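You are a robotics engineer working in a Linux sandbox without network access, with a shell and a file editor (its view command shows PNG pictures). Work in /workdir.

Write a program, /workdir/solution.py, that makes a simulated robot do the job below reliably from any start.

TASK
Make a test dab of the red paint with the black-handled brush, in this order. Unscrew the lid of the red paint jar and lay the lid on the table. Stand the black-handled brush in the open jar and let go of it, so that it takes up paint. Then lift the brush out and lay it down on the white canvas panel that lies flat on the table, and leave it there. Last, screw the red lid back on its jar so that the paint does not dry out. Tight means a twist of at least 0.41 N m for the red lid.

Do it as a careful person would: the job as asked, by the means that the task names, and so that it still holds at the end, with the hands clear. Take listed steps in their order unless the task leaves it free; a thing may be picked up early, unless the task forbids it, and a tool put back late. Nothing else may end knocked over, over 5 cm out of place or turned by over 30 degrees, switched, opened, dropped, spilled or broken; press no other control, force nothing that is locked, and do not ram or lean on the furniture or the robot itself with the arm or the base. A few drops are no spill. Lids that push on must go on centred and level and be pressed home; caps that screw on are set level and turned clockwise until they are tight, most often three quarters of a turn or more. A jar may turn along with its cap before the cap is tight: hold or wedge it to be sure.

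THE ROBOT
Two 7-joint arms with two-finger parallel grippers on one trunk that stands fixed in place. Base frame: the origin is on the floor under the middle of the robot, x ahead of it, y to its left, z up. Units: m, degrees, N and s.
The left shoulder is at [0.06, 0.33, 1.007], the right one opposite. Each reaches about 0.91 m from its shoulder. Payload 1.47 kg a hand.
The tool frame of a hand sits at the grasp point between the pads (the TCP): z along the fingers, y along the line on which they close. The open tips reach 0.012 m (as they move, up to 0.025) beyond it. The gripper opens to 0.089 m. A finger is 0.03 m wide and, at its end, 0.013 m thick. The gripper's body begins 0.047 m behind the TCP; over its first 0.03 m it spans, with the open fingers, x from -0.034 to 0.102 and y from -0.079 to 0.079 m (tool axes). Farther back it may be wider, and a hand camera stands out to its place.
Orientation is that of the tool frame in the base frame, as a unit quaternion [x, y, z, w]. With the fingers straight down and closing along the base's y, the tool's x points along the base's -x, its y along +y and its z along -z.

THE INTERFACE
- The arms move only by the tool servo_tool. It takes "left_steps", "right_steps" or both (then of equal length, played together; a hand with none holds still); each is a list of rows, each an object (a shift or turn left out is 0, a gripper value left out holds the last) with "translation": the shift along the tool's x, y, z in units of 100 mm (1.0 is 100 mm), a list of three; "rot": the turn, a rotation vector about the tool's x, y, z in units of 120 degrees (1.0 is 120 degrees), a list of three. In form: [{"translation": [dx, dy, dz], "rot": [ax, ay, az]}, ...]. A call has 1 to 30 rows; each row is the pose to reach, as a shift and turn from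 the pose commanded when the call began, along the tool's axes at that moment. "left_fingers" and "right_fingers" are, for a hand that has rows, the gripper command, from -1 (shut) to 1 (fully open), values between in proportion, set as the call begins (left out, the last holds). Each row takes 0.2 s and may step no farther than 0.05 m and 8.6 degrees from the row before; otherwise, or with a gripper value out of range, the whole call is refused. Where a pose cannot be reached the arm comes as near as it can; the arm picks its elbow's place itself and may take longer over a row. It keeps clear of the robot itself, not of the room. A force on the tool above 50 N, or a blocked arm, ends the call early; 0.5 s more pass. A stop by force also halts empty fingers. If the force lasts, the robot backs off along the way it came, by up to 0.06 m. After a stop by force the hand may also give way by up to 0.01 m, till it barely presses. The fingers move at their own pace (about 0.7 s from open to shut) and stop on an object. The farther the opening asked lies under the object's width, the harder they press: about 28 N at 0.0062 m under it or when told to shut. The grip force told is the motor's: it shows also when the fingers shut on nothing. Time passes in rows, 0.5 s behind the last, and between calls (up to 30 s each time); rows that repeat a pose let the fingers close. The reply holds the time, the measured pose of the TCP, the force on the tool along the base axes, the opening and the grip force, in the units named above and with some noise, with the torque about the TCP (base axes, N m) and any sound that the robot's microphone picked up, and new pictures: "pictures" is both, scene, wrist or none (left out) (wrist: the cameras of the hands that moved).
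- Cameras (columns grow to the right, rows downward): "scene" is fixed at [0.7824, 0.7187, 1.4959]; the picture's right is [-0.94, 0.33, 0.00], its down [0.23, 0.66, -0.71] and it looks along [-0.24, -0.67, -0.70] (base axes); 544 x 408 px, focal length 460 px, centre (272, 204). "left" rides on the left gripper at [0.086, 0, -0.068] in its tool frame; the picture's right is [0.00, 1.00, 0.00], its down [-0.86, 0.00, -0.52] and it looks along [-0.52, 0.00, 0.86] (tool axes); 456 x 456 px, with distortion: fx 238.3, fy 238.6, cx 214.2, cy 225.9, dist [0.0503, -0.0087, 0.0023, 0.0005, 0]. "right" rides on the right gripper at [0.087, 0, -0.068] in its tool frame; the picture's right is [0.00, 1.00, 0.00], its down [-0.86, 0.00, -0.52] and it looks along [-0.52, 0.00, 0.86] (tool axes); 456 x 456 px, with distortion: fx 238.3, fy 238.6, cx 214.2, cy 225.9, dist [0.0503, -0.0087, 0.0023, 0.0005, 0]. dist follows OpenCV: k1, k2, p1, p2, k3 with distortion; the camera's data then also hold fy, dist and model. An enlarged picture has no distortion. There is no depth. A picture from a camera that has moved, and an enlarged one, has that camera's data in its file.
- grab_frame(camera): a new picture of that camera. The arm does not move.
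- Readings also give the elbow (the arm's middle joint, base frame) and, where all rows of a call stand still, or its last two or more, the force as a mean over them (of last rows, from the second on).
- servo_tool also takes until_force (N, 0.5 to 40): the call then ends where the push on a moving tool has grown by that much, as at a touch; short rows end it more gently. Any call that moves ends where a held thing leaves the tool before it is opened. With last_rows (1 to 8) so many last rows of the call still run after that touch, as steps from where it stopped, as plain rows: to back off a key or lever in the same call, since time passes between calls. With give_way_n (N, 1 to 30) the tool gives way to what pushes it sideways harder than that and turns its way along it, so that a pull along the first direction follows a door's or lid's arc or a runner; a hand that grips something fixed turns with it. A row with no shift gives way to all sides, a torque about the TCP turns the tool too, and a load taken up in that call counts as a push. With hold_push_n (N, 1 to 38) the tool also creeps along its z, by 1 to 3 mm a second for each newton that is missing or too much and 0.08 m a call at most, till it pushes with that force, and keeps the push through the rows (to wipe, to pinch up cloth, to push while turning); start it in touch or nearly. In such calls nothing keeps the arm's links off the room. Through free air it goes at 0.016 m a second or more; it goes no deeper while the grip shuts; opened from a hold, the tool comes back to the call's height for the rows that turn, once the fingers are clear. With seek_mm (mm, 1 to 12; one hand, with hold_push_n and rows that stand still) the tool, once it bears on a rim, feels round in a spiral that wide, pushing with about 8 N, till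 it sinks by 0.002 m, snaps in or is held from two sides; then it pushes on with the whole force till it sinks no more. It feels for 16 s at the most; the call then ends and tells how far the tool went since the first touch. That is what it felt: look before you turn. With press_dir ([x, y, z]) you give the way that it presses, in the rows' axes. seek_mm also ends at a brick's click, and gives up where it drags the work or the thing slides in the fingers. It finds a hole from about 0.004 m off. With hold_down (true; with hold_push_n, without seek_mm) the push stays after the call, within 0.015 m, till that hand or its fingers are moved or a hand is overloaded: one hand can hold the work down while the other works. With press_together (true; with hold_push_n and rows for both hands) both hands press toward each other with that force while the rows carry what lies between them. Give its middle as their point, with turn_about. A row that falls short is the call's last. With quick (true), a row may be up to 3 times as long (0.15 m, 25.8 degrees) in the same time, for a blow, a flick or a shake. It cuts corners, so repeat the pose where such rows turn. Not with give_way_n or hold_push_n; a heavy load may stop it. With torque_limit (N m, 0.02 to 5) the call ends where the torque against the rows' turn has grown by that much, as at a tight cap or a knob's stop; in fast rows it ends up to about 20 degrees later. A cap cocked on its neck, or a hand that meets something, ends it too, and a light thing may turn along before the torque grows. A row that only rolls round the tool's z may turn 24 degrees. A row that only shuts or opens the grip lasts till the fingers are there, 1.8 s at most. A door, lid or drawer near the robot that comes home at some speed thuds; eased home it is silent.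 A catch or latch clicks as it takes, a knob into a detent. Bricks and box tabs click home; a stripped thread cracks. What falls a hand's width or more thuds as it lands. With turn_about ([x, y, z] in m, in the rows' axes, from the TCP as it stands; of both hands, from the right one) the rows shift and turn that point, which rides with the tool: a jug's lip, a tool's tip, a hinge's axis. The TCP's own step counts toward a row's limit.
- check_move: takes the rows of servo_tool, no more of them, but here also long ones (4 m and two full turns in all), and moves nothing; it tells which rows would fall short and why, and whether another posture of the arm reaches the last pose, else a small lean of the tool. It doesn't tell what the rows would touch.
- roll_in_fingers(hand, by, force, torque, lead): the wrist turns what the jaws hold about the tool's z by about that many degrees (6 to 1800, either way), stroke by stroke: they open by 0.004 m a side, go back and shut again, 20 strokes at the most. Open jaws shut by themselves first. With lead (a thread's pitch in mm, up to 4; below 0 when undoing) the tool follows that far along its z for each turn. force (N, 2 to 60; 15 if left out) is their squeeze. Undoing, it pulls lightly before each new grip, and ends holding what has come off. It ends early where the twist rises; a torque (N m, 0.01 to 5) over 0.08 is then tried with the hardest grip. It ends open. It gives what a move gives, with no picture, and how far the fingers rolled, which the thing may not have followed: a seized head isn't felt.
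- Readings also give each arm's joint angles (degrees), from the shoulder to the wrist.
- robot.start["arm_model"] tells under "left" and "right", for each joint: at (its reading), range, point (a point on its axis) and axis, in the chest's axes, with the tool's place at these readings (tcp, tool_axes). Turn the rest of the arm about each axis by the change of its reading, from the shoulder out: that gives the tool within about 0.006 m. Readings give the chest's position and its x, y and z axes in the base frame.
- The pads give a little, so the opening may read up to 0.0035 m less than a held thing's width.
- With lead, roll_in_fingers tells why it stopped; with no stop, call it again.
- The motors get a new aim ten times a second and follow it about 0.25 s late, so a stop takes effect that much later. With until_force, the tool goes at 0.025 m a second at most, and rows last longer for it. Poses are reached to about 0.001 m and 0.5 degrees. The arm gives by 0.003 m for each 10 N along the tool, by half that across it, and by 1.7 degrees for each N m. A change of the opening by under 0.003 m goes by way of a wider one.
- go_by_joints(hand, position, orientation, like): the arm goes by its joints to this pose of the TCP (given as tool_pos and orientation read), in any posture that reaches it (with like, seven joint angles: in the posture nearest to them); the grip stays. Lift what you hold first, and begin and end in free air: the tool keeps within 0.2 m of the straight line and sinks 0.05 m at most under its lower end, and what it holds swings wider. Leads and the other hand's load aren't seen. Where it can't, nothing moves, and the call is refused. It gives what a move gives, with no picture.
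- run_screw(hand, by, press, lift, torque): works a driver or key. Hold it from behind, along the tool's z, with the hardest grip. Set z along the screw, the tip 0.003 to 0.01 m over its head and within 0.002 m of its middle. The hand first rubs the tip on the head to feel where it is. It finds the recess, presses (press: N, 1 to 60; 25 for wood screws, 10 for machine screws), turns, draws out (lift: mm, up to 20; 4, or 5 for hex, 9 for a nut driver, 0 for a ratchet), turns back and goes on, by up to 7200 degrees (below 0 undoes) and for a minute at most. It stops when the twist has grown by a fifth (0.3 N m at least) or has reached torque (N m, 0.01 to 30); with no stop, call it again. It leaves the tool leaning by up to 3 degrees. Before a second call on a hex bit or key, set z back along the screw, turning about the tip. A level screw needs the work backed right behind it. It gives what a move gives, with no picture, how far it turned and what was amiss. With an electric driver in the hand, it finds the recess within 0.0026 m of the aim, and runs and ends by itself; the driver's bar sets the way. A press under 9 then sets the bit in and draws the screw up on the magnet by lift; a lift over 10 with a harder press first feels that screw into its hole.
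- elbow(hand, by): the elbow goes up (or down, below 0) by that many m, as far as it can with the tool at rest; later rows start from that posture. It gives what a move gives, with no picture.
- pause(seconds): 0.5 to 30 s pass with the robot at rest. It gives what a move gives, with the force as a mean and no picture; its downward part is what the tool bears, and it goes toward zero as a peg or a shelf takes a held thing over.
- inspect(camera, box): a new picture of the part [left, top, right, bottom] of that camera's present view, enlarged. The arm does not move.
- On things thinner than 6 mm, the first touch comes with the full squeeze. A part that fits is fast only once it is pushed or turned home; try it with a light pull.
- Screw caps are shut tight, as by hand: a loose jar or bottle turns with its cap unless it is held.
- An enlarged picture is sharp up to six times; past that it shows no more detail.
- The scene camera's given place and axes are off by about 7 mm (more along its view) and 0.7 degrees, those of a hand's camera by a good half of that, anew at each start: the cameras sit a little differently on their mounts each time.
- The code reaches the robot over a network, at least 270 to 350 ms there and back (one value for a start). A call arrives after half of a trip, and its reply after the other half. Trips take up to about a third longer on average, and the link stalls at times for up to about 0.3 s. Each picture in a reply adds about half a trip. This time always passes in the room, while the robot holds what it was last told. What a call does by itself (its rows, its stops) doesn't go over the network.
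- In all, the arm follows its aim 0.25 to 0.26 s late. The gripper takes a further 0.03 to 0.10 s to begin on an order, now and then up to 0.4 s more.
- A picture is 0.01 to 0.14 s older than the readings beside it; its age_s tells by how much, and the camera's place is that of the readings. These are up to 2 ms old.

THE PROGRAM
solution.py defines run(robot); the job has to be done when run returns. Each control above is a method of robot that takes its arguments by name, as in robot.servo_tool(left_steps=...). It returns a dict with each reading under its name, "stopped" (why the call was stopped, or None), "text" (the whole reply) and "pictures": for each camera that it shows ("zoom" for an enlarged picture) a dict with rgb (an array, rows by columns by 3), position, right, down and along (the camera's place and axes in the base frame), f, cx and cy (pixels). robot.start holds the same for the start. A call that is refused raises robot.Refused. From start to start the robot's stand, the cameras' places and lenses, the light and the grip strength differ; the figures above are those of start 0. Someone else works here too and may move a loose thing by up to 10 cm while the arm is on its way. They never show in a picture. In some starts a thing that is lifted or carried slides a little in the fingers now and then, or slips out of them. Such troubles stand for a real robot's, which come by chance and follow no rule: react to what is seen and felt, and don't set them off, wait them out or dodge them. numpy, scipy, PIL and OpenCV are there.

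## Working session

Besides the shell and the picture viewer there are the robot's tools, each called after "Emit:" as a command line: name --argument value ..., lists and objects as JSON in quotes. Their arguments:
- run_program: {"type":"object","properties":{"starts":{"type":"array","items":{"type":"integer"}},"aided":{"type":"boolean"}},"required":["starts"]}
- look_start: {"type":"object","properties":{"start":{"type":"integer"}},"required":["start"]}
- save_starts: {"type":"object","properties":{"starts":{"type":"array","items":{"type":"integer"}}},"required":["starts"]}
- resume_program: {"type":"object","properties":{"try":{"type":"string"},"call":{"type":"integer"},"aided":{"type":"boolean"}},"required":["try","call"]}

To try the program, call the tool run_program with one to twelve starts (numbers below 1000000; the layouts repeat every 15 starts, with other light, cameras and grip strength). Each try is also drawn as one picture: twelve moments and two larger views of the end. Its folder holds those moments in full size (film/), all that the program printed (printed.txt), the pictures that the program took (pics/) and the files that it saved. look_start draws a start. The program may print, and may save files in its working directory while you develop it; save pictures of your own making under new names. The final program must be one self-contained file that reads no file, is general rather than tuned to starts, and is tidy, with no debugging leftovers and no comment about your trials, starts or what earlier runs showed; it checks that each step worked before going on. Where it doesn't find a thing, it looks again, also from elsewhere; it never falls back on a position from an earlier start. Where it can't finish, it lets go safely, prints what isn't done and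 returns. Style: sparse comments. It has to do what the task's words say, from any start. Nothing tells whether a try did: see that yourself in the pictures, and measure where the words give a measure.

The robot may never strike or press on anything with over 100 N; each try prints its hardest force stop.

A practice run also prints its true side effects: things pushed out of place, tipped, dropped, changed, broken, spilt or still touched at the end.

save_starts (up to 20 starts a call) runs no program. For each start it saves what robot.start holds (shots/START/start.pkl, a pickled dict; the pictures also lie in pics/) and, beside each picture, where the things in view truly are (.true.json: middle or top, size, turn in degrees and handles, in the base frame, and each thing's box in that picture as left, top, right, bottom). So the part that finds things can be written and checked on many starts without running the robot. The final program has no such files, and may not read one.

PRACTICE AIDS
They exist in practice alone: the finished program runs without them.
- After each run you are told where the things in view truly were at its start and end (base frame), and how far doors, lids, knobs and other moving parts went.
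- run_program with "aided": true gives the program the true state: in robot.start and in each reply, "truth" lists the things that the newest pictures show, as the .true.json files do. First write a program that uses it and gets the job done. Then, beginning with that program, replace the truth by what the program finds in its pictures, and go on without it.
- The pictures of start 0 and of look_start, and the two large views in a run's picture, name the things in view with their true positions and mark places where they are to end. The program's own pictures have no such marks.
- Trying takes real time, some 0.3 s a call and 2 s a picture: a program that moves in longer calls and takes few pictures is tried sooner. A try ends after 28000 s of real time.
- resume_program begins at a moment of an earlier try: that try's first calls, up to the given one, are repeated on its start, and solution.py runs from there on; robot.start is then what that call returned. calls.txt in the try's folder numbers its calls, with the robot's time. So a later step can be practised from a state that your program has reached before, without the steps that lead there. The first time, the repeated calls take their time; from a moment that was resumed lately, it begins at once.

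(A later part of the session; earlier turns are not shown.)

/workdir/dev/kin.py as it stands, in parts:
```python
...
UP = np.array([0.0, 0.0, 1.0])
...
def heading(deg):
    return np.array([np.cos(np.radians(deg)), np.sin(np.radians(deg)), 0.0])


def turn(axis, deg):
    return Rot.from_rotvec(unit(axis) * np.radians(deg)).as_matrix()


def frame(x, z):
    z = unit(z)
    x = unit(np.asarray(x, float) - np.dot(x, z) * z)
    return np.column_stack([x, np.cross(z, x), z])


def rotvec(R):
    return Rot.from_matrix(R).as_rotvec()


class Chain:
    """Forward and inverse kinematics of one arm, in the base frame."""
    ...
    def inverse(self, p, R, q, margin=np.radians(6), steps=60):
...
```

```bash
cd /workdir; cat > dev/base.py <<'EOF'


class Hand:
    def __init__(self, robot, name):
        self.robot, self.name = robot, name
        self.chain = Chain(robot.start, name)
        self.read(robot.start)

    def read(self, reply):
        n = self.name
        self.reply = reply
        self.p = np.array(reply[n + "_tool_pos"])
        self.R = Rot.from_quat(reply[n + "_orientation"]).as_matrix()
        self.q = np.radians(reply[n + "_joint angles"])
        self.gap = reply[n + "_finger_gap"]
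        self.force = np.array(reply[n + "_force"])
        self.torque = np.array(reply[n + "_torque"])
        return reply

    def rows(self, p, R, step=0.04, angle=8.0):
        shift = self.R.T @ (np.asarray(p) - self.p)
        spin = rotvec(self.R.T @ R)
        n = max(1, int(np.ceil(max(np.linalg.norm(shift) / step, np.degrees(np.linalg.norm(spin)) / angle))))
        return [row(shift * k / n, spin * k / n) for k in range(1, n + 1)]

    def servo(self, rows, fingers=None, **options):
        options[self.name + "_steps"] = rows
        if fingers is not None:
            options[self.name + "_fingers"] = float(fingers)
        options.setdefault("pictures", "none")
        r = self.read(self.robot.servo_tool(**options))
        log(self.name, r, options)
        return r

    def move(self, p, R=None, step=0.04, **options):
        R = self.R if R is None else R
        while True:
            rows = self.rows(p, R, step)
            reply = self.servo(rows[:30], **options)
            if len(rows) <= 30 or reply["stopped"]:
                return reply

    def fingers(self, value):
        return self.servo([row()], value)

    def swing(self, p, R, like=None):
        kw = {} if like is None else {"like": [float(x) for x in np.degrees(like)]}
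        r = self.read(self.robot.go_by_joints(hand=self.name, position=[float(x) for x in p], orientation=Rot.from_matrix(R).as_quat().tolist(), **kw))
        log(self.name, r, {})
        return r


def row(shift=(0, 0, 0), spin=(0, 0, 0)):
    return {"translation": [float(v) / 0.1 for v in shift], "rot": [float(np.degrees(v)) / 120 for v in spin]}


def log(n, r, options):
    extra = [l for l in r["text"].split("\n") if not l.startswith(("left_", "right_", "chest", "clock"))]
    print(f"[{r['clock']:.1f}] {n} p={r[n+'_tool_pos']} gap={r[n+'_finger_gap']} g={r[n+'_grip_force']} F={r[n+'_force']} T={r[n+'_torque']} q={r[n+'_joint angles']} stop={r['stopped']} {extra}")


def truth(reply, name):
    for t in reply["truth"]:
        if t["name"] == name:
            return t


def project(pic, P):
    d = np.asarray(P) - pic["position"]
    z = d @ pic["along"]
    return np.array([pic["cx"] + pic["f"] * (d @ pic["right"]) / z, pic["cy"] + pic["f"] * (d @ pic["down"]) / z]), z


def zoom(robot, cam, P, size):
    pic = robot.grab_frame(camera=cam)["pictures"][cam]
    (u, v), z = project(pic, P)
    h = size * pic["f"] / z / 2
    H, W = pic["rgb"].shape[:2]
    return robot.inspect(camera=cam, box=[int(max(0, u - h)), int(max(0, v - h)), int(min(W, u + h)), int(min(H, v + h))])
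EOF
cat > dev/e1.py <<'EOF'


def run(robot):
    L, Rh = Hand(robot, "left"), Hand(robot, "right")
    print(type(robot.start["truth"]), robot.start["truth"])
    jar = np.array(truth(robot.start, "jar of red paint")["centre"])
    r = zoom(robot, "scene", jar, 0.2)
    print(r["text"]); print({k: v for k, v in r["pictures"]["zoom"].items() if k != "rgb"}, r["pictures"]["zoom"]["rgb"].shape)
    psi = 60
    # look at brush
    br = np.array(truth(robot.start, "paint brush")["centre"])
    L.move(br + [-0.03, 0, 0.13], L.R)
    r = zoom(robot, "left", br, 0.2)
    print(r["text"]); print({k: v for k, v in r["pictures"]["zoom"].items() if k != "rgb"}, r["pictures"]["zoom"]["rgb"].shape)
    L.move(jar + [-0.05, 0, 0.13], L.R)
    zoom(robot, "left", jar, 0.1)
    L.move(jar + [0, 0, 0.2], L.R)
    for az in (300, 420):
        L.move(L.p, frame(heading(az), -UP))
    pitch = 8
    z = heading(psi) * np.cos(np.radians(pitch)) - UP * np.sin(np.radians(pitch))
    R = frame(UP, z)
    P = np.array([jar[0], jar[1], 0.781]) - 0.006 * heading(psi)
    pre = P - 0.1 * heading(psi)
    q = Rh.chain.inverse(pre + 0.12 * UP, R, np.radians([27, 49, -3, 105, 135, 61, -160]))
    print(np.degrees(q))
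    Rh.swing(pre + 0.12 * UP, R, q)
    robot.grab_frame(camera="scene")
    Rh.move(pre, R, step=0.02)
    zoom(robot, "right", jar, 0.1)
    Rh.move(P, R, step=0.015)
    Rh.fingers(-1)
    zoom(robot, "scene", jar, 0.3)
    zoom(robot, "left", jar, 0.15)
    top = np.array([jar[0], jar[1], 0.822])
    for az in (0, 15, 30, 45, 60, -15, -30, -45, -60):
        R2 = frame(heading(psi + az), -UP)
        rows = L.rows(top + 0.1 * UP, R2, step=1, angle=100) + [L.rows(top + h * UP, R2, step=1, angle=100)[0] for h in (0.06, 0.04, 0.03, 0.02, 0.01, 0)]
        print(az, robot.check_move(left_steps=rows)["text"])
    L.move(top + 0.04 * UP, step=0.03)
    L.move(top, step=0.005, until_force=4)
    zoom(robot, "scene", jar + 0.05 * UP, 0.3)
    robot.grab_frame(camera="right")
    robot.grab_frame(camera="left")
EOF
cat dev/kin.py dev/base.py dev/e1.py > solution.py
```

```text
(no output)
```

Emit:
run_program --starts '[3]' --aided true

```text
start 3: the program ran to its end; ended at 36 s after 37 calls; force stops 1, the hardest at 50 N; side effects: none; picture: runs/002_start3/film.png
truly, at the start (base frame, m): jar of red paint middle [0.65, 0.15, 0.781], turned -90.0 degrees; paint brush middle [0.65, 0.3, 0.753], turned -90.0 degrees; small canvas panel middle [0.68, -0.16, 0.752], turned -90.0 degrees; red lid middle [0.65, 0.15, 0.809], turned -90.0 degrees
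truly, at the end (base frame, m): jar of red paint middle [0.65, 0.15, 0.781], turned -90.0 degrees; paint brush middle [0.65, 0.3, 0.753], turned -90.0 degrees; small canvas panel middle [0.68, -0.16, 0.752], turned -90.0 degrees; red lid middle [0.65, 0.15, 0.809], turned -90.0 degrees; rinse glass middle [0.935, 0.126, 0.779], turned -105.0 degrees; black turntable middle [0.986, 0.318, 0.813], turned to -0.0 degrees (shut 0.0, open 360.0)
truly, parts that move: black turntable turns from 0 (shut) to 360 (open) degrees: -0 at the start, -0 to -0 on the way, -0 at the end
 far as the arm can: row 2 (row 2: joint 7 at its end (1 is at the shoulder); short by 0.002 m and 4.0 degrees)', "left joints allow a turn about the tool's z of: [350.0, 0.0]"]
[15.1] left p=[0.6511, 0.1481, 0.9804] gap=0.0888 g=0.0 F=[-1.1, 0.0, 0.5] T=[-0.01, 0.01, 0.01] q=[-123.2, -77.1, 70.5, 68.6, 84.5, 112.7, 44.7] stop=None ["left joints allow a turn about the tool's z of: [220.0, -130.0]"]
[  28.24639147   27.74589326   -1.52933401  117.57635613  138.1958336
   54.48032291 -156.89695609]
[18.8] right p=[0.5973, 0.0588, 0.9008] gap=0.0887 g=0.0 F=[0.7, -0.1, 0.2] T=[-0.03, -0.02, -0.01] q=[28.3, 27.9, -1.5, 117.5, 138.5, 54.6, -157.1] stop=None []
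[21.2] right p=[0.5964, 0.0587, 0.7906] gap=0.0887 g=0.1 F=[-2.8, 0.0, 16.0] T=[-1.3, 0.77, -0.18] q=[28.0, 43.2, -1.8, 112.8, 141.9, 61.4, -164.2] stop=None ["right joints allow a turn about the tool's z of: [360.0, -50.0]"]
[23.4] right p=[0.6024, 0.063, 0.7887] gap=0.0887 g=0.1 F=[0.4, 0.3, 0.9] T=[-0.03, -0.01, 0.02] q=[28.7, 43.5, -1.9, 110.9, 141.8, 58.5, -162.8] stop=stopped in row 3 (right hand): the force on the tool passed its limit at 50 N (the readings are from after the stop); the commanded pose is now the measured one ["right joints allow a turn about the tool's z of: [360.0, -60.0]", 'stops so far: 1, the hardest at 50 N', 'stopped in row 3 (right hand): the force on the tool passed its limit at 50 N (the readings are from after the stop); the commanded pose is now the measured one']
[25.1] right p=[0.6028, 0.0628, 0.7891] gap=0.0001 g=20.5 F=[0.2, 0.5, 0.2] T=[-0.08, -0.02, -0.03] q=[28.5, 43.7, -1.9, 111.0, 142.0, 59.2, -163.1] stop=None ["right joints allow a turn about the tool's z of: [360.0, -60.0]", 'stops so far: 1, the hardest at 50 N']
0 every row is in reach
15 every row is in reach
30 every row is in reach
45 every row is in reach
60 every row is in reach
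-15 every row is in reach
-30 every row is in reach
-45 every row is in reach
-60 every row is in reach
[31.4] left p=[0.6488, 0.1508, 0.8622] gap=0.0888 g=0.1 F=[0.1, -0.4, 0.5] T=[-0.03, -0.02, 0.0] q=[-116.7, -87.6, 77.1, 81.8, 89.5, 103.2, 41.0] stop=None ["left joints allow a turn about the tool's z of: [210.0, -130.0]", 'stops so far: 1, the hardest at 50 N']
[34.0] left p=[0.6504, 0.1487, 0.8211] gap=0.0888 g=0.0 F=[-0.1, -0.3, -0.5] T=[-0.02, 0.03, -0.02] q=[-116.0, -91.3, 79.4, 83.2, 92.6, 100.5, 41.0] stop=None ["left joints allow a turn about the tool's z of: [210.0, -130.0]", 'stops so far: 1, the hardest at 50 N']
```

```bash
cd /workdir; ls runs/002_start3 runs/002_start3/pics; head -c 3500 runs/002_start3/printed.txt; echo; cat runs/002_start3/calls.txt | cut -c1-120 | head -20
```

```text
runs/002_start3:
calls.txt
film
film.png
pics
printed.txt
solution.py

runs/002_start3/pics:
000_left.json
000_left.png
000_right.json
000_right.png
000_scene.json
000_scene.png
001_scene.json
001_scene.png
002_zoom.json
002_zoom.png
004_left.json
004_left.png
005_zoom.json
005_zoom.png
008_left.json
008_left.png
009_zoom.json
009_zoom.png
015_scene.json
015_scene.png
017_right.json
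017_right.png
018_zoom.json
018_zoom.png
022_scene.json
022_scene.png
023_zoom.json
023_zoom.png
024_left.json
024_left.png
025_zoom.json
025_zoom.png
038_scene.json
038_scene.png
039_zoom.json
039_zoom.png
040_right.json
040_right.png
041_left.json
041_left.png
<class 'list'> [{'name': 'jar of red paint', 'centre': [0.65, 0.15, 0.781], 'size': [0.055, 0.055, 0.062], 'yaw': -90.0, 'tilt': 0, 'foot_top_z': [0.75, 0.812]}, {'name': 'paint brush', 'centre': [0.65, 0.3, 0.753], 'size': [0.175, 0.007, 0.007], 'yaw': -90.0, 'tilt': 1, 'foot_top_z': [0.748, 0.758]}, {'name': 'small canvas panel', 'centre': [0.68, -0.16, 0.752], 'size': [0.203, 0.254, 0.004], 'yaw': -90.0, 'tilt': 0, 'foot_top_z': [0.75, 0.754]}, {'name': 'red lid', 'centre': [0.65, 0.15, 0.809], 'size': [0.058, 0.058, 0.012], 'yaw': -90.0, 'tilt': 0, 'foot_top_z': [0.803, 0.815]}]
3.37 times; it has an f, cx and cy of its own
{'position': array([1.3155, 0.1607, 1.4356]), 'right': array([-0.155 ,  0.9879,  0.    ]), 'down': array([ 0.5729,  0.0899, -0.8147]), 'along': array([-0.8048, -0.1262, -0.5799]), 'f': 1876.6, 'cx': 84.9, 'cy': -104.5, 'age_s': 0.09} (408, 544, 3)
[3.0] left p=[0.6202, 0.301, 0.8813] gap=0.0888 g=0.0 F=[0.3, 0.1, 0.3] T=[-0.07, -0.03, 0.03] q=[-127.1, -38.9, 118.0, 100.2, 37.8, 64.7, 158.8] stop=None ["left joints allow a turn about the tool's z of: [350.0, -30.0]"]
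2.20 times; it has an f, cx and cy of its own
{'position': array([0.5331, 0.3012, 0.9487]), 'right': array([-2.e-03,  1.e+00, -6.e-04]), 'down': array([0.8564, 0.0021, 0.5164]), 'along': array([ 5.164e-01,  6.000e-04, -8.564e-01]), 'f': 524.9, 'cx': 231.7, 'cy': 231.5, 'age_s': 0.026} (456, 456, 3)
[6.3] left p=[0.5979, 0.1503, 0.9129] gap=0.0888 g=0.1 F=[0.9, 0.4, 0.4] T=[0.04, -0.01, 0.01] q=[-109.1, -42.4, 110.6, 95.8, 41.6, 71.9, 172.5] stop=None ["left joints allow a turn about the tool's z of: [360.0, -10.0]"]
[8.7] left p=[0.6509, 0.1515, 0.9808] gap=0.0888 g=0.0 F=[0.5, 0.3, -1.0] T=[-0.02, 0.02, 0.02] q=[-123.8, -46.7, 113.6, 72.1, 41.9, 86.3, 175.2] stop=None ["left joints allow a turn about the tool's z of: [360.0, 0.0]"]
[10.0] left p=[0.6505, 0.1501, 0.98] gap=0.0888 g=0.1 F=[-0.9, -0.7, 0.1] T=[0.05, 0.02, 0.02] q=[-123.5, -79.1, 67.9, 69.3, 87.0, 114.3, 175.4] stop=None ['left hand out of reach, approached as far as the arm can: row 2 (row 2: joint 7 at its end (1 is at the shoulder); short by 0.002 m and 4.0 degrees)', "left joints allow a turn about the tool's z of: [350.0, 0.0]"]
[15.1] left p=[0.6511, 0.1481, 0.9804] gap=0.0888 g=0.0 F=[-1.1, 0.0, 0.5] T=[-0.01, 0.01, 0.01] q=[-123.2, -77.1, 70.5, 68.6, 84.5, 112.7, 44.7] stop=None ["left joints allow a turn about the tool's z of: [220.0, -130.0]"]
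[  28.24639147   27.74589326   -1.52933401  117.57635613  138.1958336
   54.48032291 -156.89695609]
[18.8] right p=[0.5973, 0.0588, 0.9008] gap=0.0887 g=0.0 F=[0.7, -0.1, 0.2] T=[-0.03, -0.02, -0.01] q=[28.3, 27.9, -1.5, 117.5, 138.5, 54.6, -157.1] stop=None []
[21.2] right p=[0.5964, 0.0587, 0.7906] gap=0.0887 g=0.1 F=[-2.8, 0.0, 16.0] T=[-1.3, 0.77, -0.18] q=[28.0, 43.2, -1.8, 112.8, 141.9, 61.4, -164.2] stop=None ["right joints allow a turn about the tool's z of: [360.0, -50.0]"]
[23.4] right p=[0.6024, 0.063, 0.7887] gap=0.0887 g=0.1 F=[0.4, 0.3, 0.9] T=[-0.03, -0.01, 0.02] q=[28.7, 43.5, -1.9, 110.9, 141.8, 58.5, -162.8] stop=stopped in row 3 (right hand): the force on the tool passed its limit at 50 N (the readings are from after the stop); the commanded pose is now the measured one ["right joints allow a turn about the tool's z of: [360.0, -60.0]", 'stops so far: 1, the hardest at 50 N', 'stopped in row 3 (right hand): the force on the tool passed its limit at 50 N (the readings are from after the stop); the commanded pose is now t
1 0.2 s grab_frame
2 0.7 s inspect
3 3.0 s servo_tool
4 3.3 s grab_frame
5 3.8 s inspect
6 6.3 s servo_tool
7 6.6 s grab_frame
8 7.1 s inspect
9 8.7 s servo_tool
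10 10.0 s servo_tool
11 15.1 s servo_tool
12 18.8 s go_by_joints
13 19.1 s grab_frame
14 21.2 s servo_tool
15 21.6 s grab_frame
16 22.0 s inspect
17 23.4 s servo_tool
18 25.1 s servo_tool
19 25.4 s grab_frame
20 25.8 s inspect
```

View /workdir/runs/002_start3/film.png

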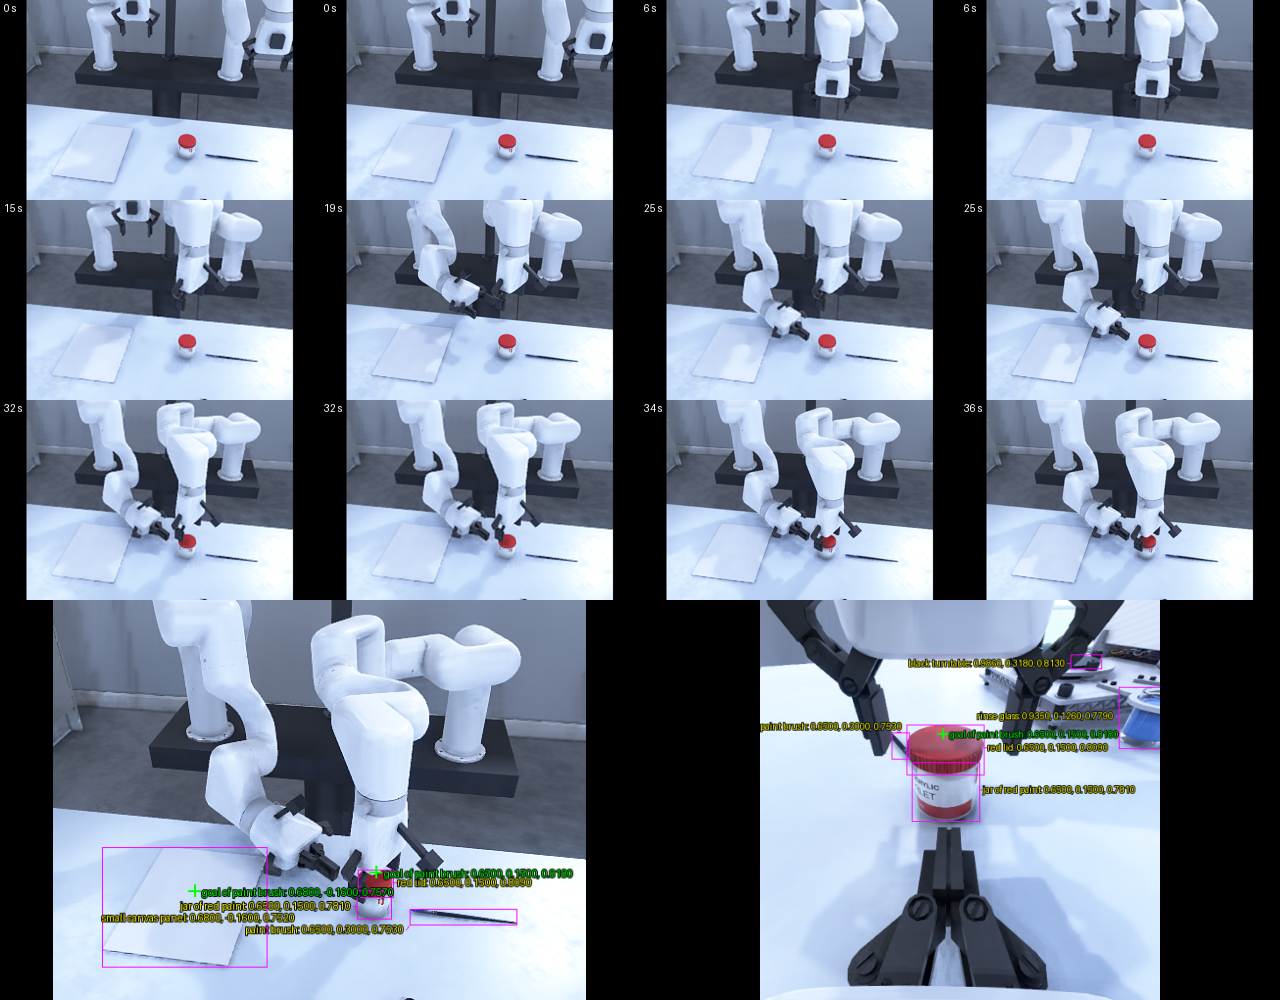

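```bash
cd /workdir; cat > dev/mont.py <<'EOF'
import sys, cv2, numpy as np
out=sys.argv[1]; cols=int(sys.argv[2]); H=int(sys.argv[3]); fs=sys.argv[4:]
ims=[]
for f in fs:
    im=cv2.imread(f); im=cv2.resize(im,(int(im.shape[1]*H/im.shape[0]),H),interpolation=cv2.INTER_CUBIC if H>im.shape[0] else cv2.INTER_AREA)
    cv2.putText(im,'/'.join(f.split('/')[-3::2])[-28:],(3,14),0,0.45,(0,160,0),1); ims.append(im)
rows=[np.hstack(ims[i:i+cols]) for i in range(0,len(ims),cols)]
W=max(r.shape[1] for r in rows)
cv2.imwrite(out,np.vstack([np.pad(r,((0,0),(0,W-r.shape[1]),(0,0))) for r in rows]))
EOF
P=runs/002_start3/pics; python3 dev/mont.py tmp/a.png 3 456 $P/005_zoom.png $P/009_zoom.png $P/018_zoom.png $P/023_zoom.png $P/025_zoom.png $P/039_zoom.png
```

```text
(no output)
```

View /workdir/tmp/a.png

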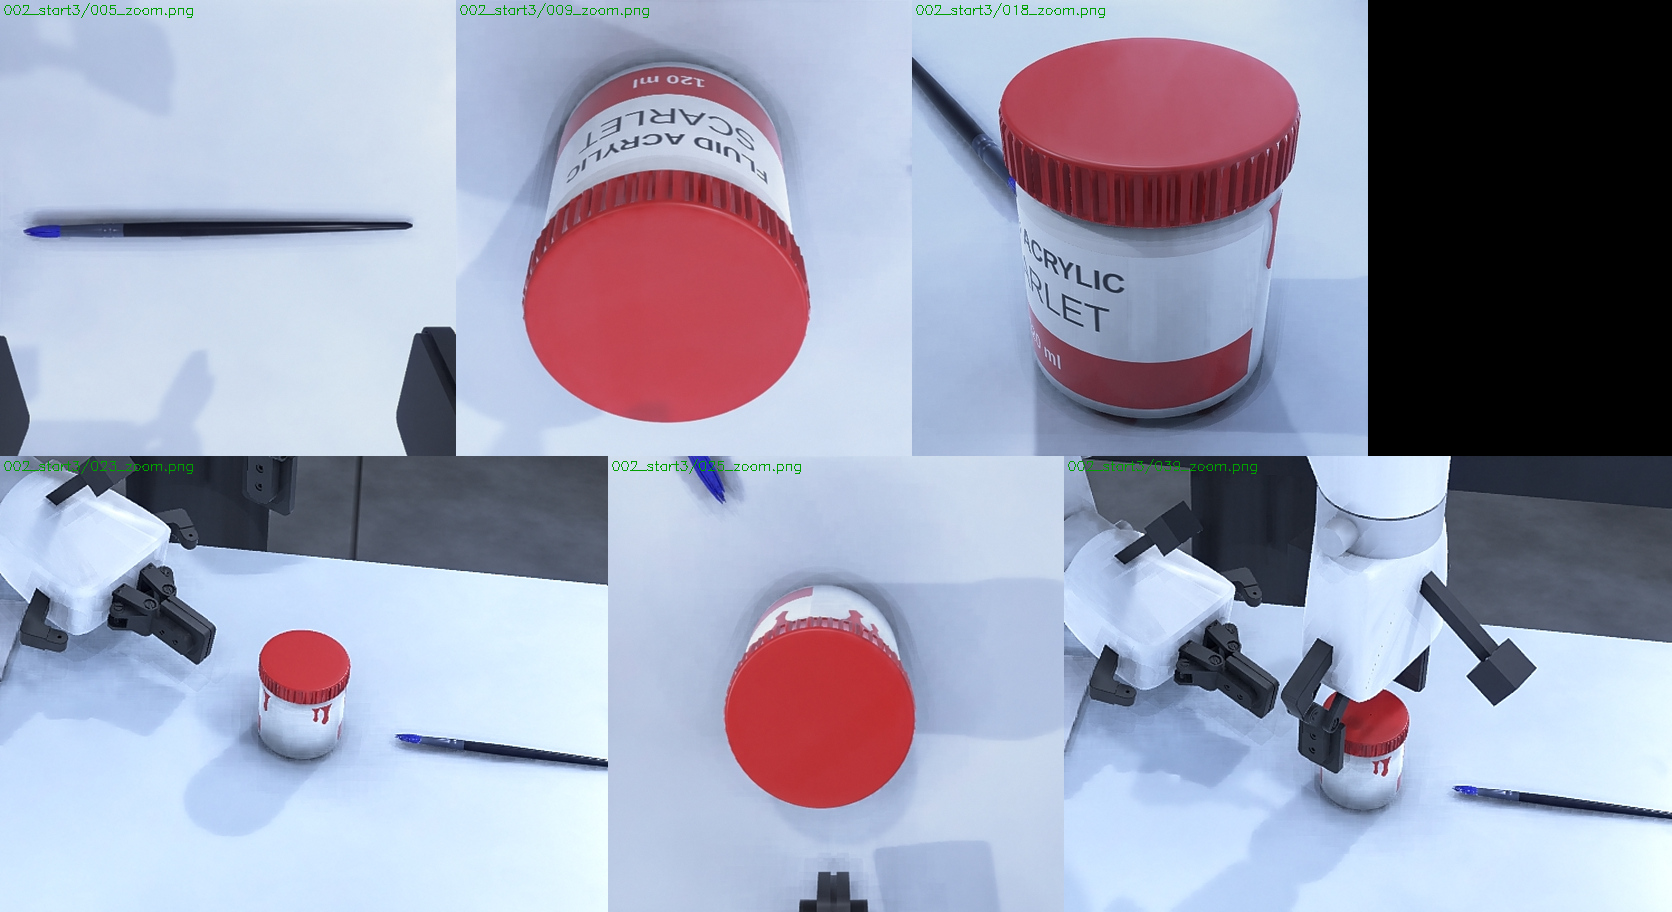

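```bash
cd /workdir; cat > dev/e2.py <<'EOF'


def side(psi, pitch):
    return frame(UP, heading(psi) * np.cos(np.radians(pitch)) - UP * np.sin(np.radians(pitch)))


def lean(az, tilt):
    return frame(heading(az), -UP * np.cos(np.radians(tilt)) - heading(az) * np.sin(np.radians(tilt)))


def run(robot):
    L, Rh = Hand(robot, "left"), Hand(robot, "right")
    jar = np.array(truth(robot.start, "jar of red paint")["centre"])
    psi = 75
    R = lean(psi, 20)
    p = jar + [0, 0.12, 0.2]
    L.swing(p, R, L.chain.inverse(p, R, np.radians([20, 30, 0, 90, 0, 60, 90])))
    P = np.array([jar[0], jar[1], 0.781]) - 0.010 * heading(psi)
    pre = P - 0.055 * heading(psi)
    R = side(psi, 15)
    q = Rh.chain.inverse(pre + 0.12 * UP, R, np.radians([27, 49, -3, 105, 125, 61, -150]))
    Rh.swing(pre + 0.12 * UP, R, q)
    for pitch in (5, 10, 15, 20, 25):
        R = side(psi, pitch)
        Rh.move(pre + 0.025 * UP, R)
        Rh.move(pre - 0.03 * UP, R, step=0.002, until_force=3)
        print("PITCH", pitch, Rh.p, np.degrees(np.arcsin(Rh.R[2, 2])))
        Rh.move(pre + 0.025 * UP)
    R = side(psi, 16)
    Rh.move(pre + 0.02 * UP, R)
    Rh.move(pre, R, until_force=4)
    Rh.move(P, R, until_force=4)
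    Rh.fingers(-1)
    Rh.servo([row()] * 3)
    zoom(robot, "scene", jar, 0.3)
    for tilt in (0, 10, 20, 30):
        for az in (0, 20, 35, 50, -20, -35, -50):
            R2 = lean(psi + az, tilt)
            top = np.array([jar[0], jar[1], 0.804]) - 0.0195 * R2[:, 2]
            rows = [L.rows(top + h * UP, R2, step=1, angle=100)[0] for h in (0.12, 0.06, 0.04, 0.03, 0.02, 0.01, 0.005, 0, -0.004)]
            print(tilt, az, robot.check_move(left_steps=rows)["text"])
    robot.grab_frame(camera="right")
    robot.grab_frame(camera="left")
EOF
cat dev/kin.py dev/base.py dev/e2.py > solution.py
```

```text
(no output)
```

Emit:
run_program --starts '[3]' --aided true

```text
start 3: the program ran to its end; ended at 56 s after 54 calls; force stops 0; side effects: red jar is still touched; picture: runs/003_start3/film.png
truly, at the start (base frame, m): jar of red paint middle [0.65, 0.15, 0.781], turned -90.0 degrees; paint brush middle [0.65, 0.3, 0.753], turned -90.0 degrees; small canvas panel middle [0.68, -0.16, 0.752], turned -90.0 degrees; red lid middle [0.65, 0.15, 0.809], turned -90.0 degrees
truly, at the end (base frame, m): jar of red paint middle [0.65, 0.15, 0.781], turned -90.0 degrees; paint brush middle [0.65, 0.3, 0.753], turned -90.0 degrees; small canvas panel middle [0.681, -0.16, 0.752], turned -90.0 degrees; red lid middle [0.65, 0.15, 0.809], turned -90.0 degrees; rinse glass middle [0.935, 0.126, 0.779], turned -105.0 degrees; black turntable middle [0.986, 0.318, 0.813], turned to -0.0 degrees (shut 0.0, open 360.0)
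truly, parts that move: black turntable turns from 0 (shut) to 360 (open) degrees: -0 at the start, -0 to -0 on the way, -0 at the end
ch as was asked; the commanded pose now lies on the row's line, as far along as the tool got"]
PITCH 25 [0.6352 0.0876 0.7689] -24.951769829606288
[36.3] right p=[0.6339, 0.0865, 0.8043] gap=0.0887 g=0.1 F=[-0.2, 1.0, -0.2] T=[0.02, 0.02, 0.0] q=[29.9, 46.5, -4.4, 93.7, 107.0, 47.3, -135.9] stop=None ["right joints allow a turn about the tool's z of: [310.0, -40.0]"]
[37.6] right p=[0.6324, 0.0877, 0.8019] gap=0.0887 g=0.0 F=[-0.2, 0.0, 0.4] T=[0.0, -0.01, 0.0] q=[26.0, 48.8, -1.8, 94.9, 115.0, 54.9, -145.6] stop=None ["right joints allow a turn about the tool's z of: [320.0, -30.0]"]
[39.3] right p=[0.6327, 0.0866, 0.7809] gap=0.0887 g=0.0 F=[0.3, 0.6, 0.1] T=[0.0, 0.0, 0.02] q=[25.6, 51.8, -1.6, 93.5, 115.7, 55.6, -147.2] stop=None ["right joints allow a turn about the tool's z of: [320.0, -30.0]"]
[42.3] right p=[0.6472, 0.1416, 0.7822] gap=0.0887 g=0.0 F=[0.4, -0.5, 0.4] T=[-0.01, 0.01, 0.0] q=[29.5, 57.5, -0.4, 82.2, 116.0, 50.0, -142.6] stop=None ["right joints allow a turn about the tool's z of: [320.0, -40.0]"]
[44.2] right p=[0.6473, 0.1413, 0.7825] gap=0.0543 g=27.7 F=[0.8, -0.1, 0.0] T=[-0.02, -0.03, 0.01] q=[29.5, 57.5, -0.5, 82.3, 116.1, 50.0, -142.7] stop=None ["right joints allow a turn about the tool's z of: [320.0, -40.0]"]
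[45.6] right p=[0.6473, 0.1413, 0.7825] gap=0.0543 g=28.6 F=[-0.6, 0.7, 0.5] T=[0.0, -0.03, 0.01] q=[29.5, 57.5, -0.5, 82.3, 116.1, 50.0, -142.7] stop=None ["right joints allow a turn about the tool's z of: [320.0, -40.0]"]
0 0 every row is in reach
0 20 every row is in reach
0 35 every row is in reach
0 50 every row is in reach
0 -20 every row is in reach
0 -35 every row is in reach
0 -50 every row is in reach
10 0 every row is in reach
10 20 every row is in reach
10 35 every row is in reach
10 50 every row is in reach
10 -20 every row is in reach
10 -35 every row is in reach
10 -50 every row is in reach
20 0 every row is in reach
20 20 every row is in reach
20 35 every row is in reach
20 50 every row is in reach
20 -20 every row is in reach
20 -35 every row is in reach
20 -50 every row is in reach
30 0 every row is in reach
30 20 every row is in reach
30 35 every row is in reach
30 50 every row is in reach
30 -20 every row is in reach
30 -35 every row is in reach
30 -50 left hand would fall short: row 1, 2, 3, 4, 5, 6, 7, 8, 9 (row 1: the arm is stretched; short by 0.031 m and 12.0 degrees; no clear posture reaches the last pose from here; it does with the tool turned by [6.0, -14.0, 0.0] degrees about the base axes)
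```

```bash
cd /workdir; d=$(ls -d runs/* | tail -1); sed -e "s/\"\(left\|right\) joints allow[^\"]*\"//" $d/printed.txt | cut -c1-330
```

```text
[2.6] left p=[0.6499, 0.2703, 0.9813] gap=0.0888 g=0.1 F=[-0.9, -1.2, 0.8] T=[0.0, 0.01, -0.01] q=[-2.2, 28.9, 0.8, 76.5, 18.9, 81.4, 69.3] stop=None []
[5.8] right p=[0.6333, 0.0871, 0.9015] gap=0.0887 g=0.2 F=[-0.2, 0.4, -0.6] T=[-0.01, -0.02, -0.01] q=[26.9, 36.8, -2.8, 98.9, 110.0, 52.9, -136.4] stop=None []
[7.2] right p=[0.6323, 0.0886, 0.8069] gap=0.0887 g=0.0 F=[0.5, 1.4, 1.0] T=[-0.05, -0.02, 0.0] q=[23.2, 52.9, -1.0, 94.8, 121.3, 67.3, -152.4] stop=None []
[9.4] right p=[0.6334, 0.088, 0.7983] gap=0.0887 g=0.1 F=[0.4, -0.1, -0.9] T=[-0.02, 0.01, 0.02] q=[23.1, 54.1, -1.0, 93.9, 121.3, 67.2, -152.5] stop=stopped in row 7 (right hand): the force on the tool changed by as much as was asked; the commanded pose now lies on the row's line, as far along as the tool got [, 'the right wris
PITCH 5 [0.6334 0.088  0.7983] -4.977485843983595
[10.4] right p=[0.6318, 0.0862, 0.8049] gap=0.0887 g=0.0 F=[0.3, -0.6, -0.4] T=[0.01, 0.03, -0.04] q=[23.0, 52.8, -0.9, 95.1, 121.1, 67.2, -152.3] stop=None [, 'the right wrist leant on something, up to 4 N']
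[11.6] right p=[0.6334, 0.0879, 0.8064] gap=0.0887 g=0.0 F=[1.6, 0.0, -0.6] T=[0.03, 0.0, 0.0] q=[24.9, 50.8, -2.2, 94.8, 118.3, 62.1, -148.6] stop=None []
[14.7] right p=[0.6339, 0.0868, 0.7898] gap=0.0887 g=0.1 F=[-0.4, -0.5, 0.0] T=[-0.03, 0.02, -0.02] q=[24.6, 53.1, -2.1, 93.5, 118.6, 62.5, -149.6] stop=stopped in row 11 (right hand): the force on the tool changed by as much as was asked; the commanded pose now lies on the row's line, as far along as the tool got [, "stopped in
PITCH 10 [0.6339 0.0868 0.7898] -10.14363248627277
[15.8] right p=[0.6332, 0.0878, 0.8055] gap=0.0887 g=0.1 F=[0.5, -0.4, 0.1] T=[-0.03, -0.02, -0.01] q=[24.7, 50.9, -2.0, 94.8, 118.2, 62.0, -148.7] stop=None []
[17.0] right p=[0.6334, 0.0874, 0.8056] gap=0.0887 g=0.0 F=[-0.2, -0.1, 0.1] T=[0.01, -0.03, 0.02] q=[26.8, 48.8, -3.1, 95.2, 116.3, 56.7, -146.0] stop=None []
[20.7] right p=[0.6332, 0.0863, 0.7822] gap=0.0887 g=0.1 F=[-1.2, 0.1, 0.5] T=[-0.03, 0.02, -0.01] q=[26.4, 52.0, -2.9, 93.7, 117.1, 57.4, -147.8] stop=stopped in row 15 (right hand): the force on the tool changed by as much as was asked; the commanded pose now lies on the row's line, as far along as the tool got [, "stopped in 
PITCH 15 [0.6332 0.0863 0.7822] -14.902120441869641
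[21.7] right p=[0.6328, 0.0868, 0.8035] gap=0.0887 g=0.1 F=[0.4, -0.7, -0.2] T=[0.03, 0.02, -0.05] q=[26.5, 49.1, -3.0, 94.8, 115.5, 56.8, -145.6] stop=None []
[22.9] right p=[0.634, 0.0884, 0.8079] gap=0.0887 g=0.2 F=[0.3, 0.7, -0.1] T=[-0.02, 0.04, 0.04] q=[28.8, 47.2, -4.1, 94.5, 112.3, 51.5, -141.0] stop=None []
[27.6] right p=[0.6324, 0.0877, 0.7736] gap=0.0887 g=0.1 F=[0.4, -0.3, 0.1] T=[-0.01, 0.06, -0.03] q=[28.2, 51.5, -3.5, 92.8, 114.1, 52.2, -144.1] stop=stopped in row 20 (right hand): the force on the tool changed by as much as was asked; the commanded pose now lies on the row's line, as far along as the tool got [, "stopped in 
PITCH 20 [0.6324 0.0877 0.7736] -20.08467424196879
[28.8] right p=[0.6327, 0.0869, 0.806] gap=0.0887 g=0.1 F=[0.1, 0.3, 0.0] T=[0.0, 0.0, -0.02] q=[28.3, 47.1, -3.6, 94.9, 112.4, 51.4, -141.5] stop=None []
[30.0] right p=[0.633, 0.0867, 0.8056] gap=0.0887 g=0.1 F=[0.3, 0.2, -0.5] T=[0.01, -0.02, -0.01] q=[30.3, 46.3, -5.0, 93.9, 107.2, 47.5, -135.7] stop=None []
[35.1] right p=[0.6352, 0.0876, 0.7689] gap=0.0887 g=0.1 F=[-0.3, 0.3, 1.2] T=[-0.03, -0.02, 0.0] q=[29.6, 51.5, -4.3, 91.0, 109.2, 48.0, -138.9] stop=stopped in row 22 (right hand): the force on the tool changed by as much as was asked; the commanded pose now lies on the row's line, as far along as the tool got [, "stopped in r
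PITCH 25 [0.6352 0.0876 0.7689] -24.951769829606288
[36.3] right p=[0.6339, 0.0865, 0.8043] gap=0.0887 g=0.1 F=[-0.2, 1.0, -0.2] T=[0.02, 0.02, 0.0] q=[29.9, 46.5, -4.4, 93.7, 107.0, 47.3, -135.9] stop=None []
[37.6] right p=[0.6324, 0.0877, 0.8019] gap=0.0887 g=0.0 F=[-0.2, 0.0, 0.4] T=[0.0, -0.01, 0.0] q=[26.0, 48.8, -1.8, 94.9, 115.0, 54.9, -145.6] stop=None []
[39.3] right p=[0.6327, 0.0866, 0.7809] gap=0.0887 g=0.0 F=[0.3, 0.6, 0.1] T=[0.0, 0.0, 0.02] q=[25.6, 51.8, -1.6, 93.5, 115.7, 55.6, -147.2] stop=None []
[42.3] right p=[0.6472, 0.1416, 0.7822] gap=0.0887 g=0.0 F=[0.4, -0.5, 0.4] T=[-0.01, 0.01, 0.0] q=[29.5, 57.5, -0.4, 82.2, 116.0, 50.0, -142.6] stop=None []
[44.2] right p=[0.6473, 0.1413, 0.7825] gap=0.0543 g=27.7 F=[0.8, -0.1, 0.0] T=[-0.02, -0.03, 0.01] q=[29.5, 57.5, -0.5, 82.3, 116.1, 50.0, -142.7] stop=None []
[45.6] right p=[0.6473, 0.1413, 0.7825] gap=0.0543 g=28.6 F=[-0.6, 0.7, 0.5] T=[0.0, -0.03, 0.01] q=[29.5, 57.5, -0.5, 82.3, 116.1, 50.0, -142.7] stop=None []
0 0 every row is in reach
0 20 every row is in reach
0 35 every row is in reach
0 50 every row is in reach
0 -20 every row is in reach
0 -35 every row is in reach
0 -50 every row is in reach
10 0 every row is in reach
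10 20 every row is in reach
10 35 every row is in reach
10 50 every row is in reach
10 -20 every row is in reach
10 -35 every row is in reach
10 -50 every row is in reach
20 0 every row is in reach
20 20 every row is in reach
20 35 every row is in reach
20 50 every row is in reach
20 -20 every row is in reach
20 -35 every row is in reach
20 -50 every row is in reach
30 0 every row is in reach
30 20 every row is in reach
30 35 every row is in reach
30 50 every row is in reach
30 -20 every row is in reach
30 -35 every row is in reach
30 -50 left hand would fall short: row 1, 2, 3, 4, 5, 6, 7, 8, 9 (row 1: the arm is stretched; short by 0.031 m and 12.0 degrees; no clear posture reaches the last pose from here; it does with the tool turned by [6.0, -14.0, 0.0] degrees about the base axes)
```

```bash
cd /workdir; python3 - <<'EOF'
s=open('dev/base.py').read()
s=s.replace('''extra = [l for l in r["text"].split("\\n") if not l.startswith(("left_", "right_", "chest", "clock"))]''','''extra = [l[:110] for l in r["text"].split("\\n") if not l.startswith(("left_", "right_", "chest", "clock", "stopped")) and "joints allow" not in l]''')
s=s.replace("stop={r['stopped']}","stop={(r['stopped'] or '')[:75]}")
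s+='''

def side(psi, pitch):
    return frame(UP, heading(psi) * np.cos(np.radians(pitch)) - UP * np.sin(np.radians(pitch)))


def lean(az, tilt):
    return frame(heading(az), -UP * np.cos(np.radians(tilt)) - heading(az) * np.sin(np.radians(tilt)))


def arc(hand, pivot, by, step=8.0, rise=0.0, p=None, R=None):
    p = hand.p if p is None else p
    R = hand.R if R is None else R
    n = max(1, int(np.ceil(abs(by) / step)))
    rows = []
    for k in range(1, n + 1):
        T = turn(UP, by * k / n)
        rows.append(row(R.T @ (pivot + T @ (p - pivot) + UP * rise * k / n - p), R.T @ UP * np.radians(by * k / n)))
    return rows


def azimuth(v):
    return float(np.degrees(np.arctan2(v[1], v[0])))
'''
open('dev/base.py','w').write(s)
EOF
cat > dev/e3.py <<'EOF'


def run(robot):
    L, Rh = Hand(robot, "left"), Hand(robot, "right")
    jar = np.array(truth(robot.start, "jar of red paint")["centre"])
    psi = 75
    R = lean(psi, 20)
    p = jar + [0, 0.05, 0.2]
    L.swing(p, R, L.chain.inverse(p, R, np.radians([20, 30, 0, 90, 0, 60, 90])))
    R = side(psi, 18)
    P = np.array([jar[0], jar[1], 0.778]) - 0.012 * R[:, 2]
    pre = P - 0.06 * heading(psi)
    q = Rh.chain.inverse(pre + 0.1 * UP, R, np.radians([27, 49, -3, 105, 125, 61, -150]))
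    Rh.swing(pre + 0.1 * UP, R, q)
    Rh.move(pre + 0.02 * UP, R)
    Rh.move(pre, R, until_force=4)
    Rh.move(P, R, until_force=4)
    Rh.fingers(-1)
    c = np.array([jar[0], jar[1], 0.809])
    L.fingers(0.55)
    for tilt in (20, 15, 10, 5):
        R2 = lean(psi, tilt)
        top = c - 0.016 * R2[:, 2]
        L.move(top + 0.025 * UP + 0.02 * heading(psi), R2)
        L.move(top + 0.025 * UP, R2, until_force=3)
        r = L.move(top, R2, step=0.004, until_force=3)
        if r["stopped"]:
            break
        if tilt == 15:
            zoom(robot, "scene", jar + 0.06 * UP, 0.25)
        for s in (1, -1):
            r = L.servo(arc(L, c, 60 * s, step=2.5), until_force=3)
            print("TILT", tilt, "got", azimuth(L.R[:, 0]) - psi)
            if tilt == 15:
                zoom(robot, "scene", jar + 0.06 * UP, 0.25)
            L.servo(arc(L, c, psi - azimuth(L.R[:, 0])))
    robot.grab_frame(camera="right")
    robot.grab_frame(camera="left")
EOF
cat dev/kin.py dev/base.py dev/e3.py > solution.py
```

```text
(no output)
```

Emit:
run_program --starts '[3]' --aided true

```text
start 3: the program ran to its end; ended at 103 s after 43 calls; force stops 0; side effects: red jar is still touched; picture: runs/004_start3/film.png
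truly, at the start (base frame, m): jar of red paint middle [0.65, 0.15, 0.781], turned -90.0 degrees; paint brush middle [0.65, 0.3, 0.753], turned -90.0 degrees; small canvas panel middle [0.68, -0.16, 0.752], turned -90.0 degrees; red lid middle [0.65, 0.15, 0.809], turned -90.0 degrees
truly, at the end (base frame, m): jar of red paint middle [0.649, 0.15, 0.781], turned -90.0 degrees; paint brush middle [0.65, 0.3, 0.753], turned -90.0 degrees; small canvas panel middle [0.68, -0.16, 0.752], turned -90.0 degrees; red lid middle [0.649, 0.15, 0.809], turned -90.0 degrees
truly, parts that move: black turntable turns from 0 (shut) to 360 (open) degrees: -0 at the start, -0 to -0 on the way, -0 at the end
5, 0.1549, 0.8239] gap=0.0688 g=0.0 F=[-0.2, 0.7, 1.1] T=[-0.02, -0.01, 0.0] q=[9.7, 37.8, 2.7, 88.5, 16.0, 55.3, 77.7] stop= []
[61.7] left p=[0.6544, 0.172, 0.8502] gap=0.0688 g=0.1 F=[0.2, 0.2, -0.1] T=[0.02, 0.0, 0.0] q=[11.5, 35.2, 0.2, 87.6, 11.6, 58.5, 80.4] stop= []
[63.3] left p=[0.6514, 0.1523, 0.8509] gap=0.0688 g=0.0 F=[-0.1, -0.5, 0.3] T=[0.0, 0.02, 0.03] q=[13.2, 35.3, 0.5, 87.4, 11.4, 58.2, 82.4] stop= []
[65.5] left p=[0.6514, 0.1524, 0.8233] gap=0.0688 g=0.0 F=[-0.3, -0.2, 0.0] T=[-0.01, 0.0, 0.02] q=[13.1, 37.6, 0.6, 88.5, 11.8, 54.9, 81.7] stop= []
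[71.1] left p=[0.6487, 0.1523, 0.8236] gap=0.0688 g=0.0 F=[0.5, 0.4, 0.0] T=[0.0, 0.06, 0.02] q=[26.3, 32.0, -12.4, 100.8, 18.5, 40.1, 137.6] stop= []
TILT 10 got 59.77496658843174
[73.5] left p=[0.6511, 0.1523, 0.8224] gap=0.0688 g=0.2 F=[0.0, -0.7, 0.1] T=[0.02, 0.01, -0.01] q=[13.5, 37.8, 0.1, 88.3, 12.3, 55.2, 81.4] stop= []
[79.1] left p=[0.6532, 0.1506, 0.8243] gap=0.0688 g=0.4 F=[0.3, -0.7, 0.7] T=[-0.03, 0.0, 0.02] q=[9.7, 45.5, 8.2, 73.6, -1.1, 70.0, 31.3] stop= []
TILT 10 got -59.97358705084011
[81.5] left p=[0.6505, 0.1533, 0.8244] gap=0.0688 g=0.2 F=[0.5, -0.1, -0.8] T=[-0.01, -0.02, 0.01] q=[13.9, 37.7, -0.6, 88.0, 12.8, 56.0, 81.3] stop= []
[82.7] left p=[0.6553, 0.1705, 0.8497] gap=0.0688 g=0.0 F=[0.1, 0.4, -0.3] T=[-0.04, 0.0, -0.02] q=[16.0, 34.8, -3.3, 88.4, 8.1, 56.9, 83.8] stop= []
[84.3] left p=[0.6505, 0.1518, 0.8499] gap=0.0688 g=0.1 F=[-0.6, -0.3, 0.0] T=[0.0, -0.03, -0.03] q=[17.5, 35.1, -3.0, 87.8, 8.0, 57.6, 85.6] stop= []
[86.5] left p=[0.6503, 0.1516, 0.8239] gap=0.0688 g=0.1 F=[-0.1, 0.2, -0.9] T=[0.04, 0.0, 0.0] q=[17.5, 37.1, -2.8, 88.9, 8.4, 54.5, 85.2] stop= []
[92.0] left p=[0.6479, 0.1498, 0.8248] gap=0.0688 g=0.0 F=[-1.0, 0.1, 0.1] T=[-0.02, -0.01, 0.02] q=[27.8, 34.6, -14.0, 95.2, 15.1, 47.5, 135.6] stop=stopped in row 23 (left hand): the force on the tool changed by as much as  []
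TILT 5 got 54.028772545800365
[94.2] left p=[0.6503, 0.1514, 0.8252] gap=0.0688 g=0.2 F=[-0.1, 0.4, -1.2] T=[-0.02, -0.01, -0.01] q=[17.7, 37.1, -3.2, 88.8, 8.9, 54.8, 84.6] stop= []
[99.7] left p=[0.6511, 0.1518, 0.8253] gap=0.0688 g=0.1 F=[0.4, 0.7, -0.3] T=[0.0, 0.01, 0.02] q=[11.7, 40.6, 5.5, 82.0, -0.6, 62.0, 36.6] stop=stopped in row 23 (left hand): the force on the tool changed by as much as  []
TILT 5 got -54.69059077654777
[102.0] left p=[0.6492, 0.151, 0.8258] gap=0.0688 g=0.1 F=[0.6, -0.3, -0.5] T=[0.01, 0.03, 0.0] q=[18.1, 36.8, -3.6, 89.2, 9.2, 54.5, 84.3] stop= []
```

```bash
cd /workdir; d=$(ls -d runs/* | tail -1); grep TILT $d/printed.txt; sed -n 1,8p $d/printed.txt; python3 dev/mont.py tmp/a.png 3 400 $d/pics/*zoom.png $(ls $d/pics/*right.png | tail -1) $(ls $d/pics/*left.png | tail -1)
```

```text
TILT 20 got 59.95970503991205
TILT 20 got -59.888669787701765
TILT 15 got 60.05828774242798
TILT 15 got -60.19236510397489
TILT 10 got 59.77496658843174
TILT 10 got -59.97358705084011
TILT 5 got 54.028772545800365
TILT 5 got -54.69059077654777
[2.6] left p=[0.65, 0.2004, 0.9806] gap=0.0888 g=0.1 F=[-1.0, -1.0, 0.5] T=[-0.02, 0.02, -0.01] q=[2.8, 28.9, 3.1, 77.0, 18.3, 78.1, 76.2] stop= []
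[5.8] right p=[0.6317, 0.0813, 0.8813] gap=0.0887 g=0.1 F=[0.4, -0.2, -0.4] T=[-0.01, 0.01, 0.03] q=[28.8, 38.0, -5.2, 99.0, 108.9, 52.7, -135.6] stop= []
[7.0] right p=[0.6316, 0.0838, 0.8041] gap=0.0887 g=0.0 F=[-0.8, -0.4, 0.1] T=[0.02, 0.0, -0.01] q=[27.6, 47.7, -3.7, 95.7, 114.3, 54.2, -143.8] stop= []
[8.7] right p=[0.6301, 0.0796, 0.7802] gap=0.0887 g=0.0 F=[-0.1, 0.0, 0.1] T=[-0.02, -0.04, -0.01] q=[27.1, 50.4, -3.6, 94.9, 115.0, 54.9, -145.8] stop= []
[12.1] right p=[0.6472, 0.1388, 0.7801] gap=0.0887 g=0.0 F=[0.3, 0.4, -0.1] T=[0.05, -0.02, 0.05] q=[30.9, 57.1, -2.4, 82.3, 114.6, 49.4, -140.5] stop= []
[14.1] right p=[0.6469, 0.1391, 0.7813] gap=0.0544 g=27.7 F=[0.5, -0.4, 0.3] T=[-0.02, -0.06, -0.01] q=[31.0, 56.9, -2.4, 82.4, 114.4, 49.2, -140.0] stop= []
[15.3] left p=[0.6499, 0.1999, 0.981] gap=0.0688 g=0.1 F=[-0.6, 0.5, -0.3] T=[-0.03, -0.02, 0.0] q=[2.8, 28.8, 3.2, 77.1, 18.4, 78.0, 76.3] stop= []
[16.9] left p=[0.6563, 0.1733, 0.8503] gap=0.0688 g=0.0 F=[0.3, 0.0, 0.7] T=[0.0, -0.01, -0.06] q=[5.0, 37.0, 4.1, 85.8, 20.3, 61.2, 72.9] stop= []
```

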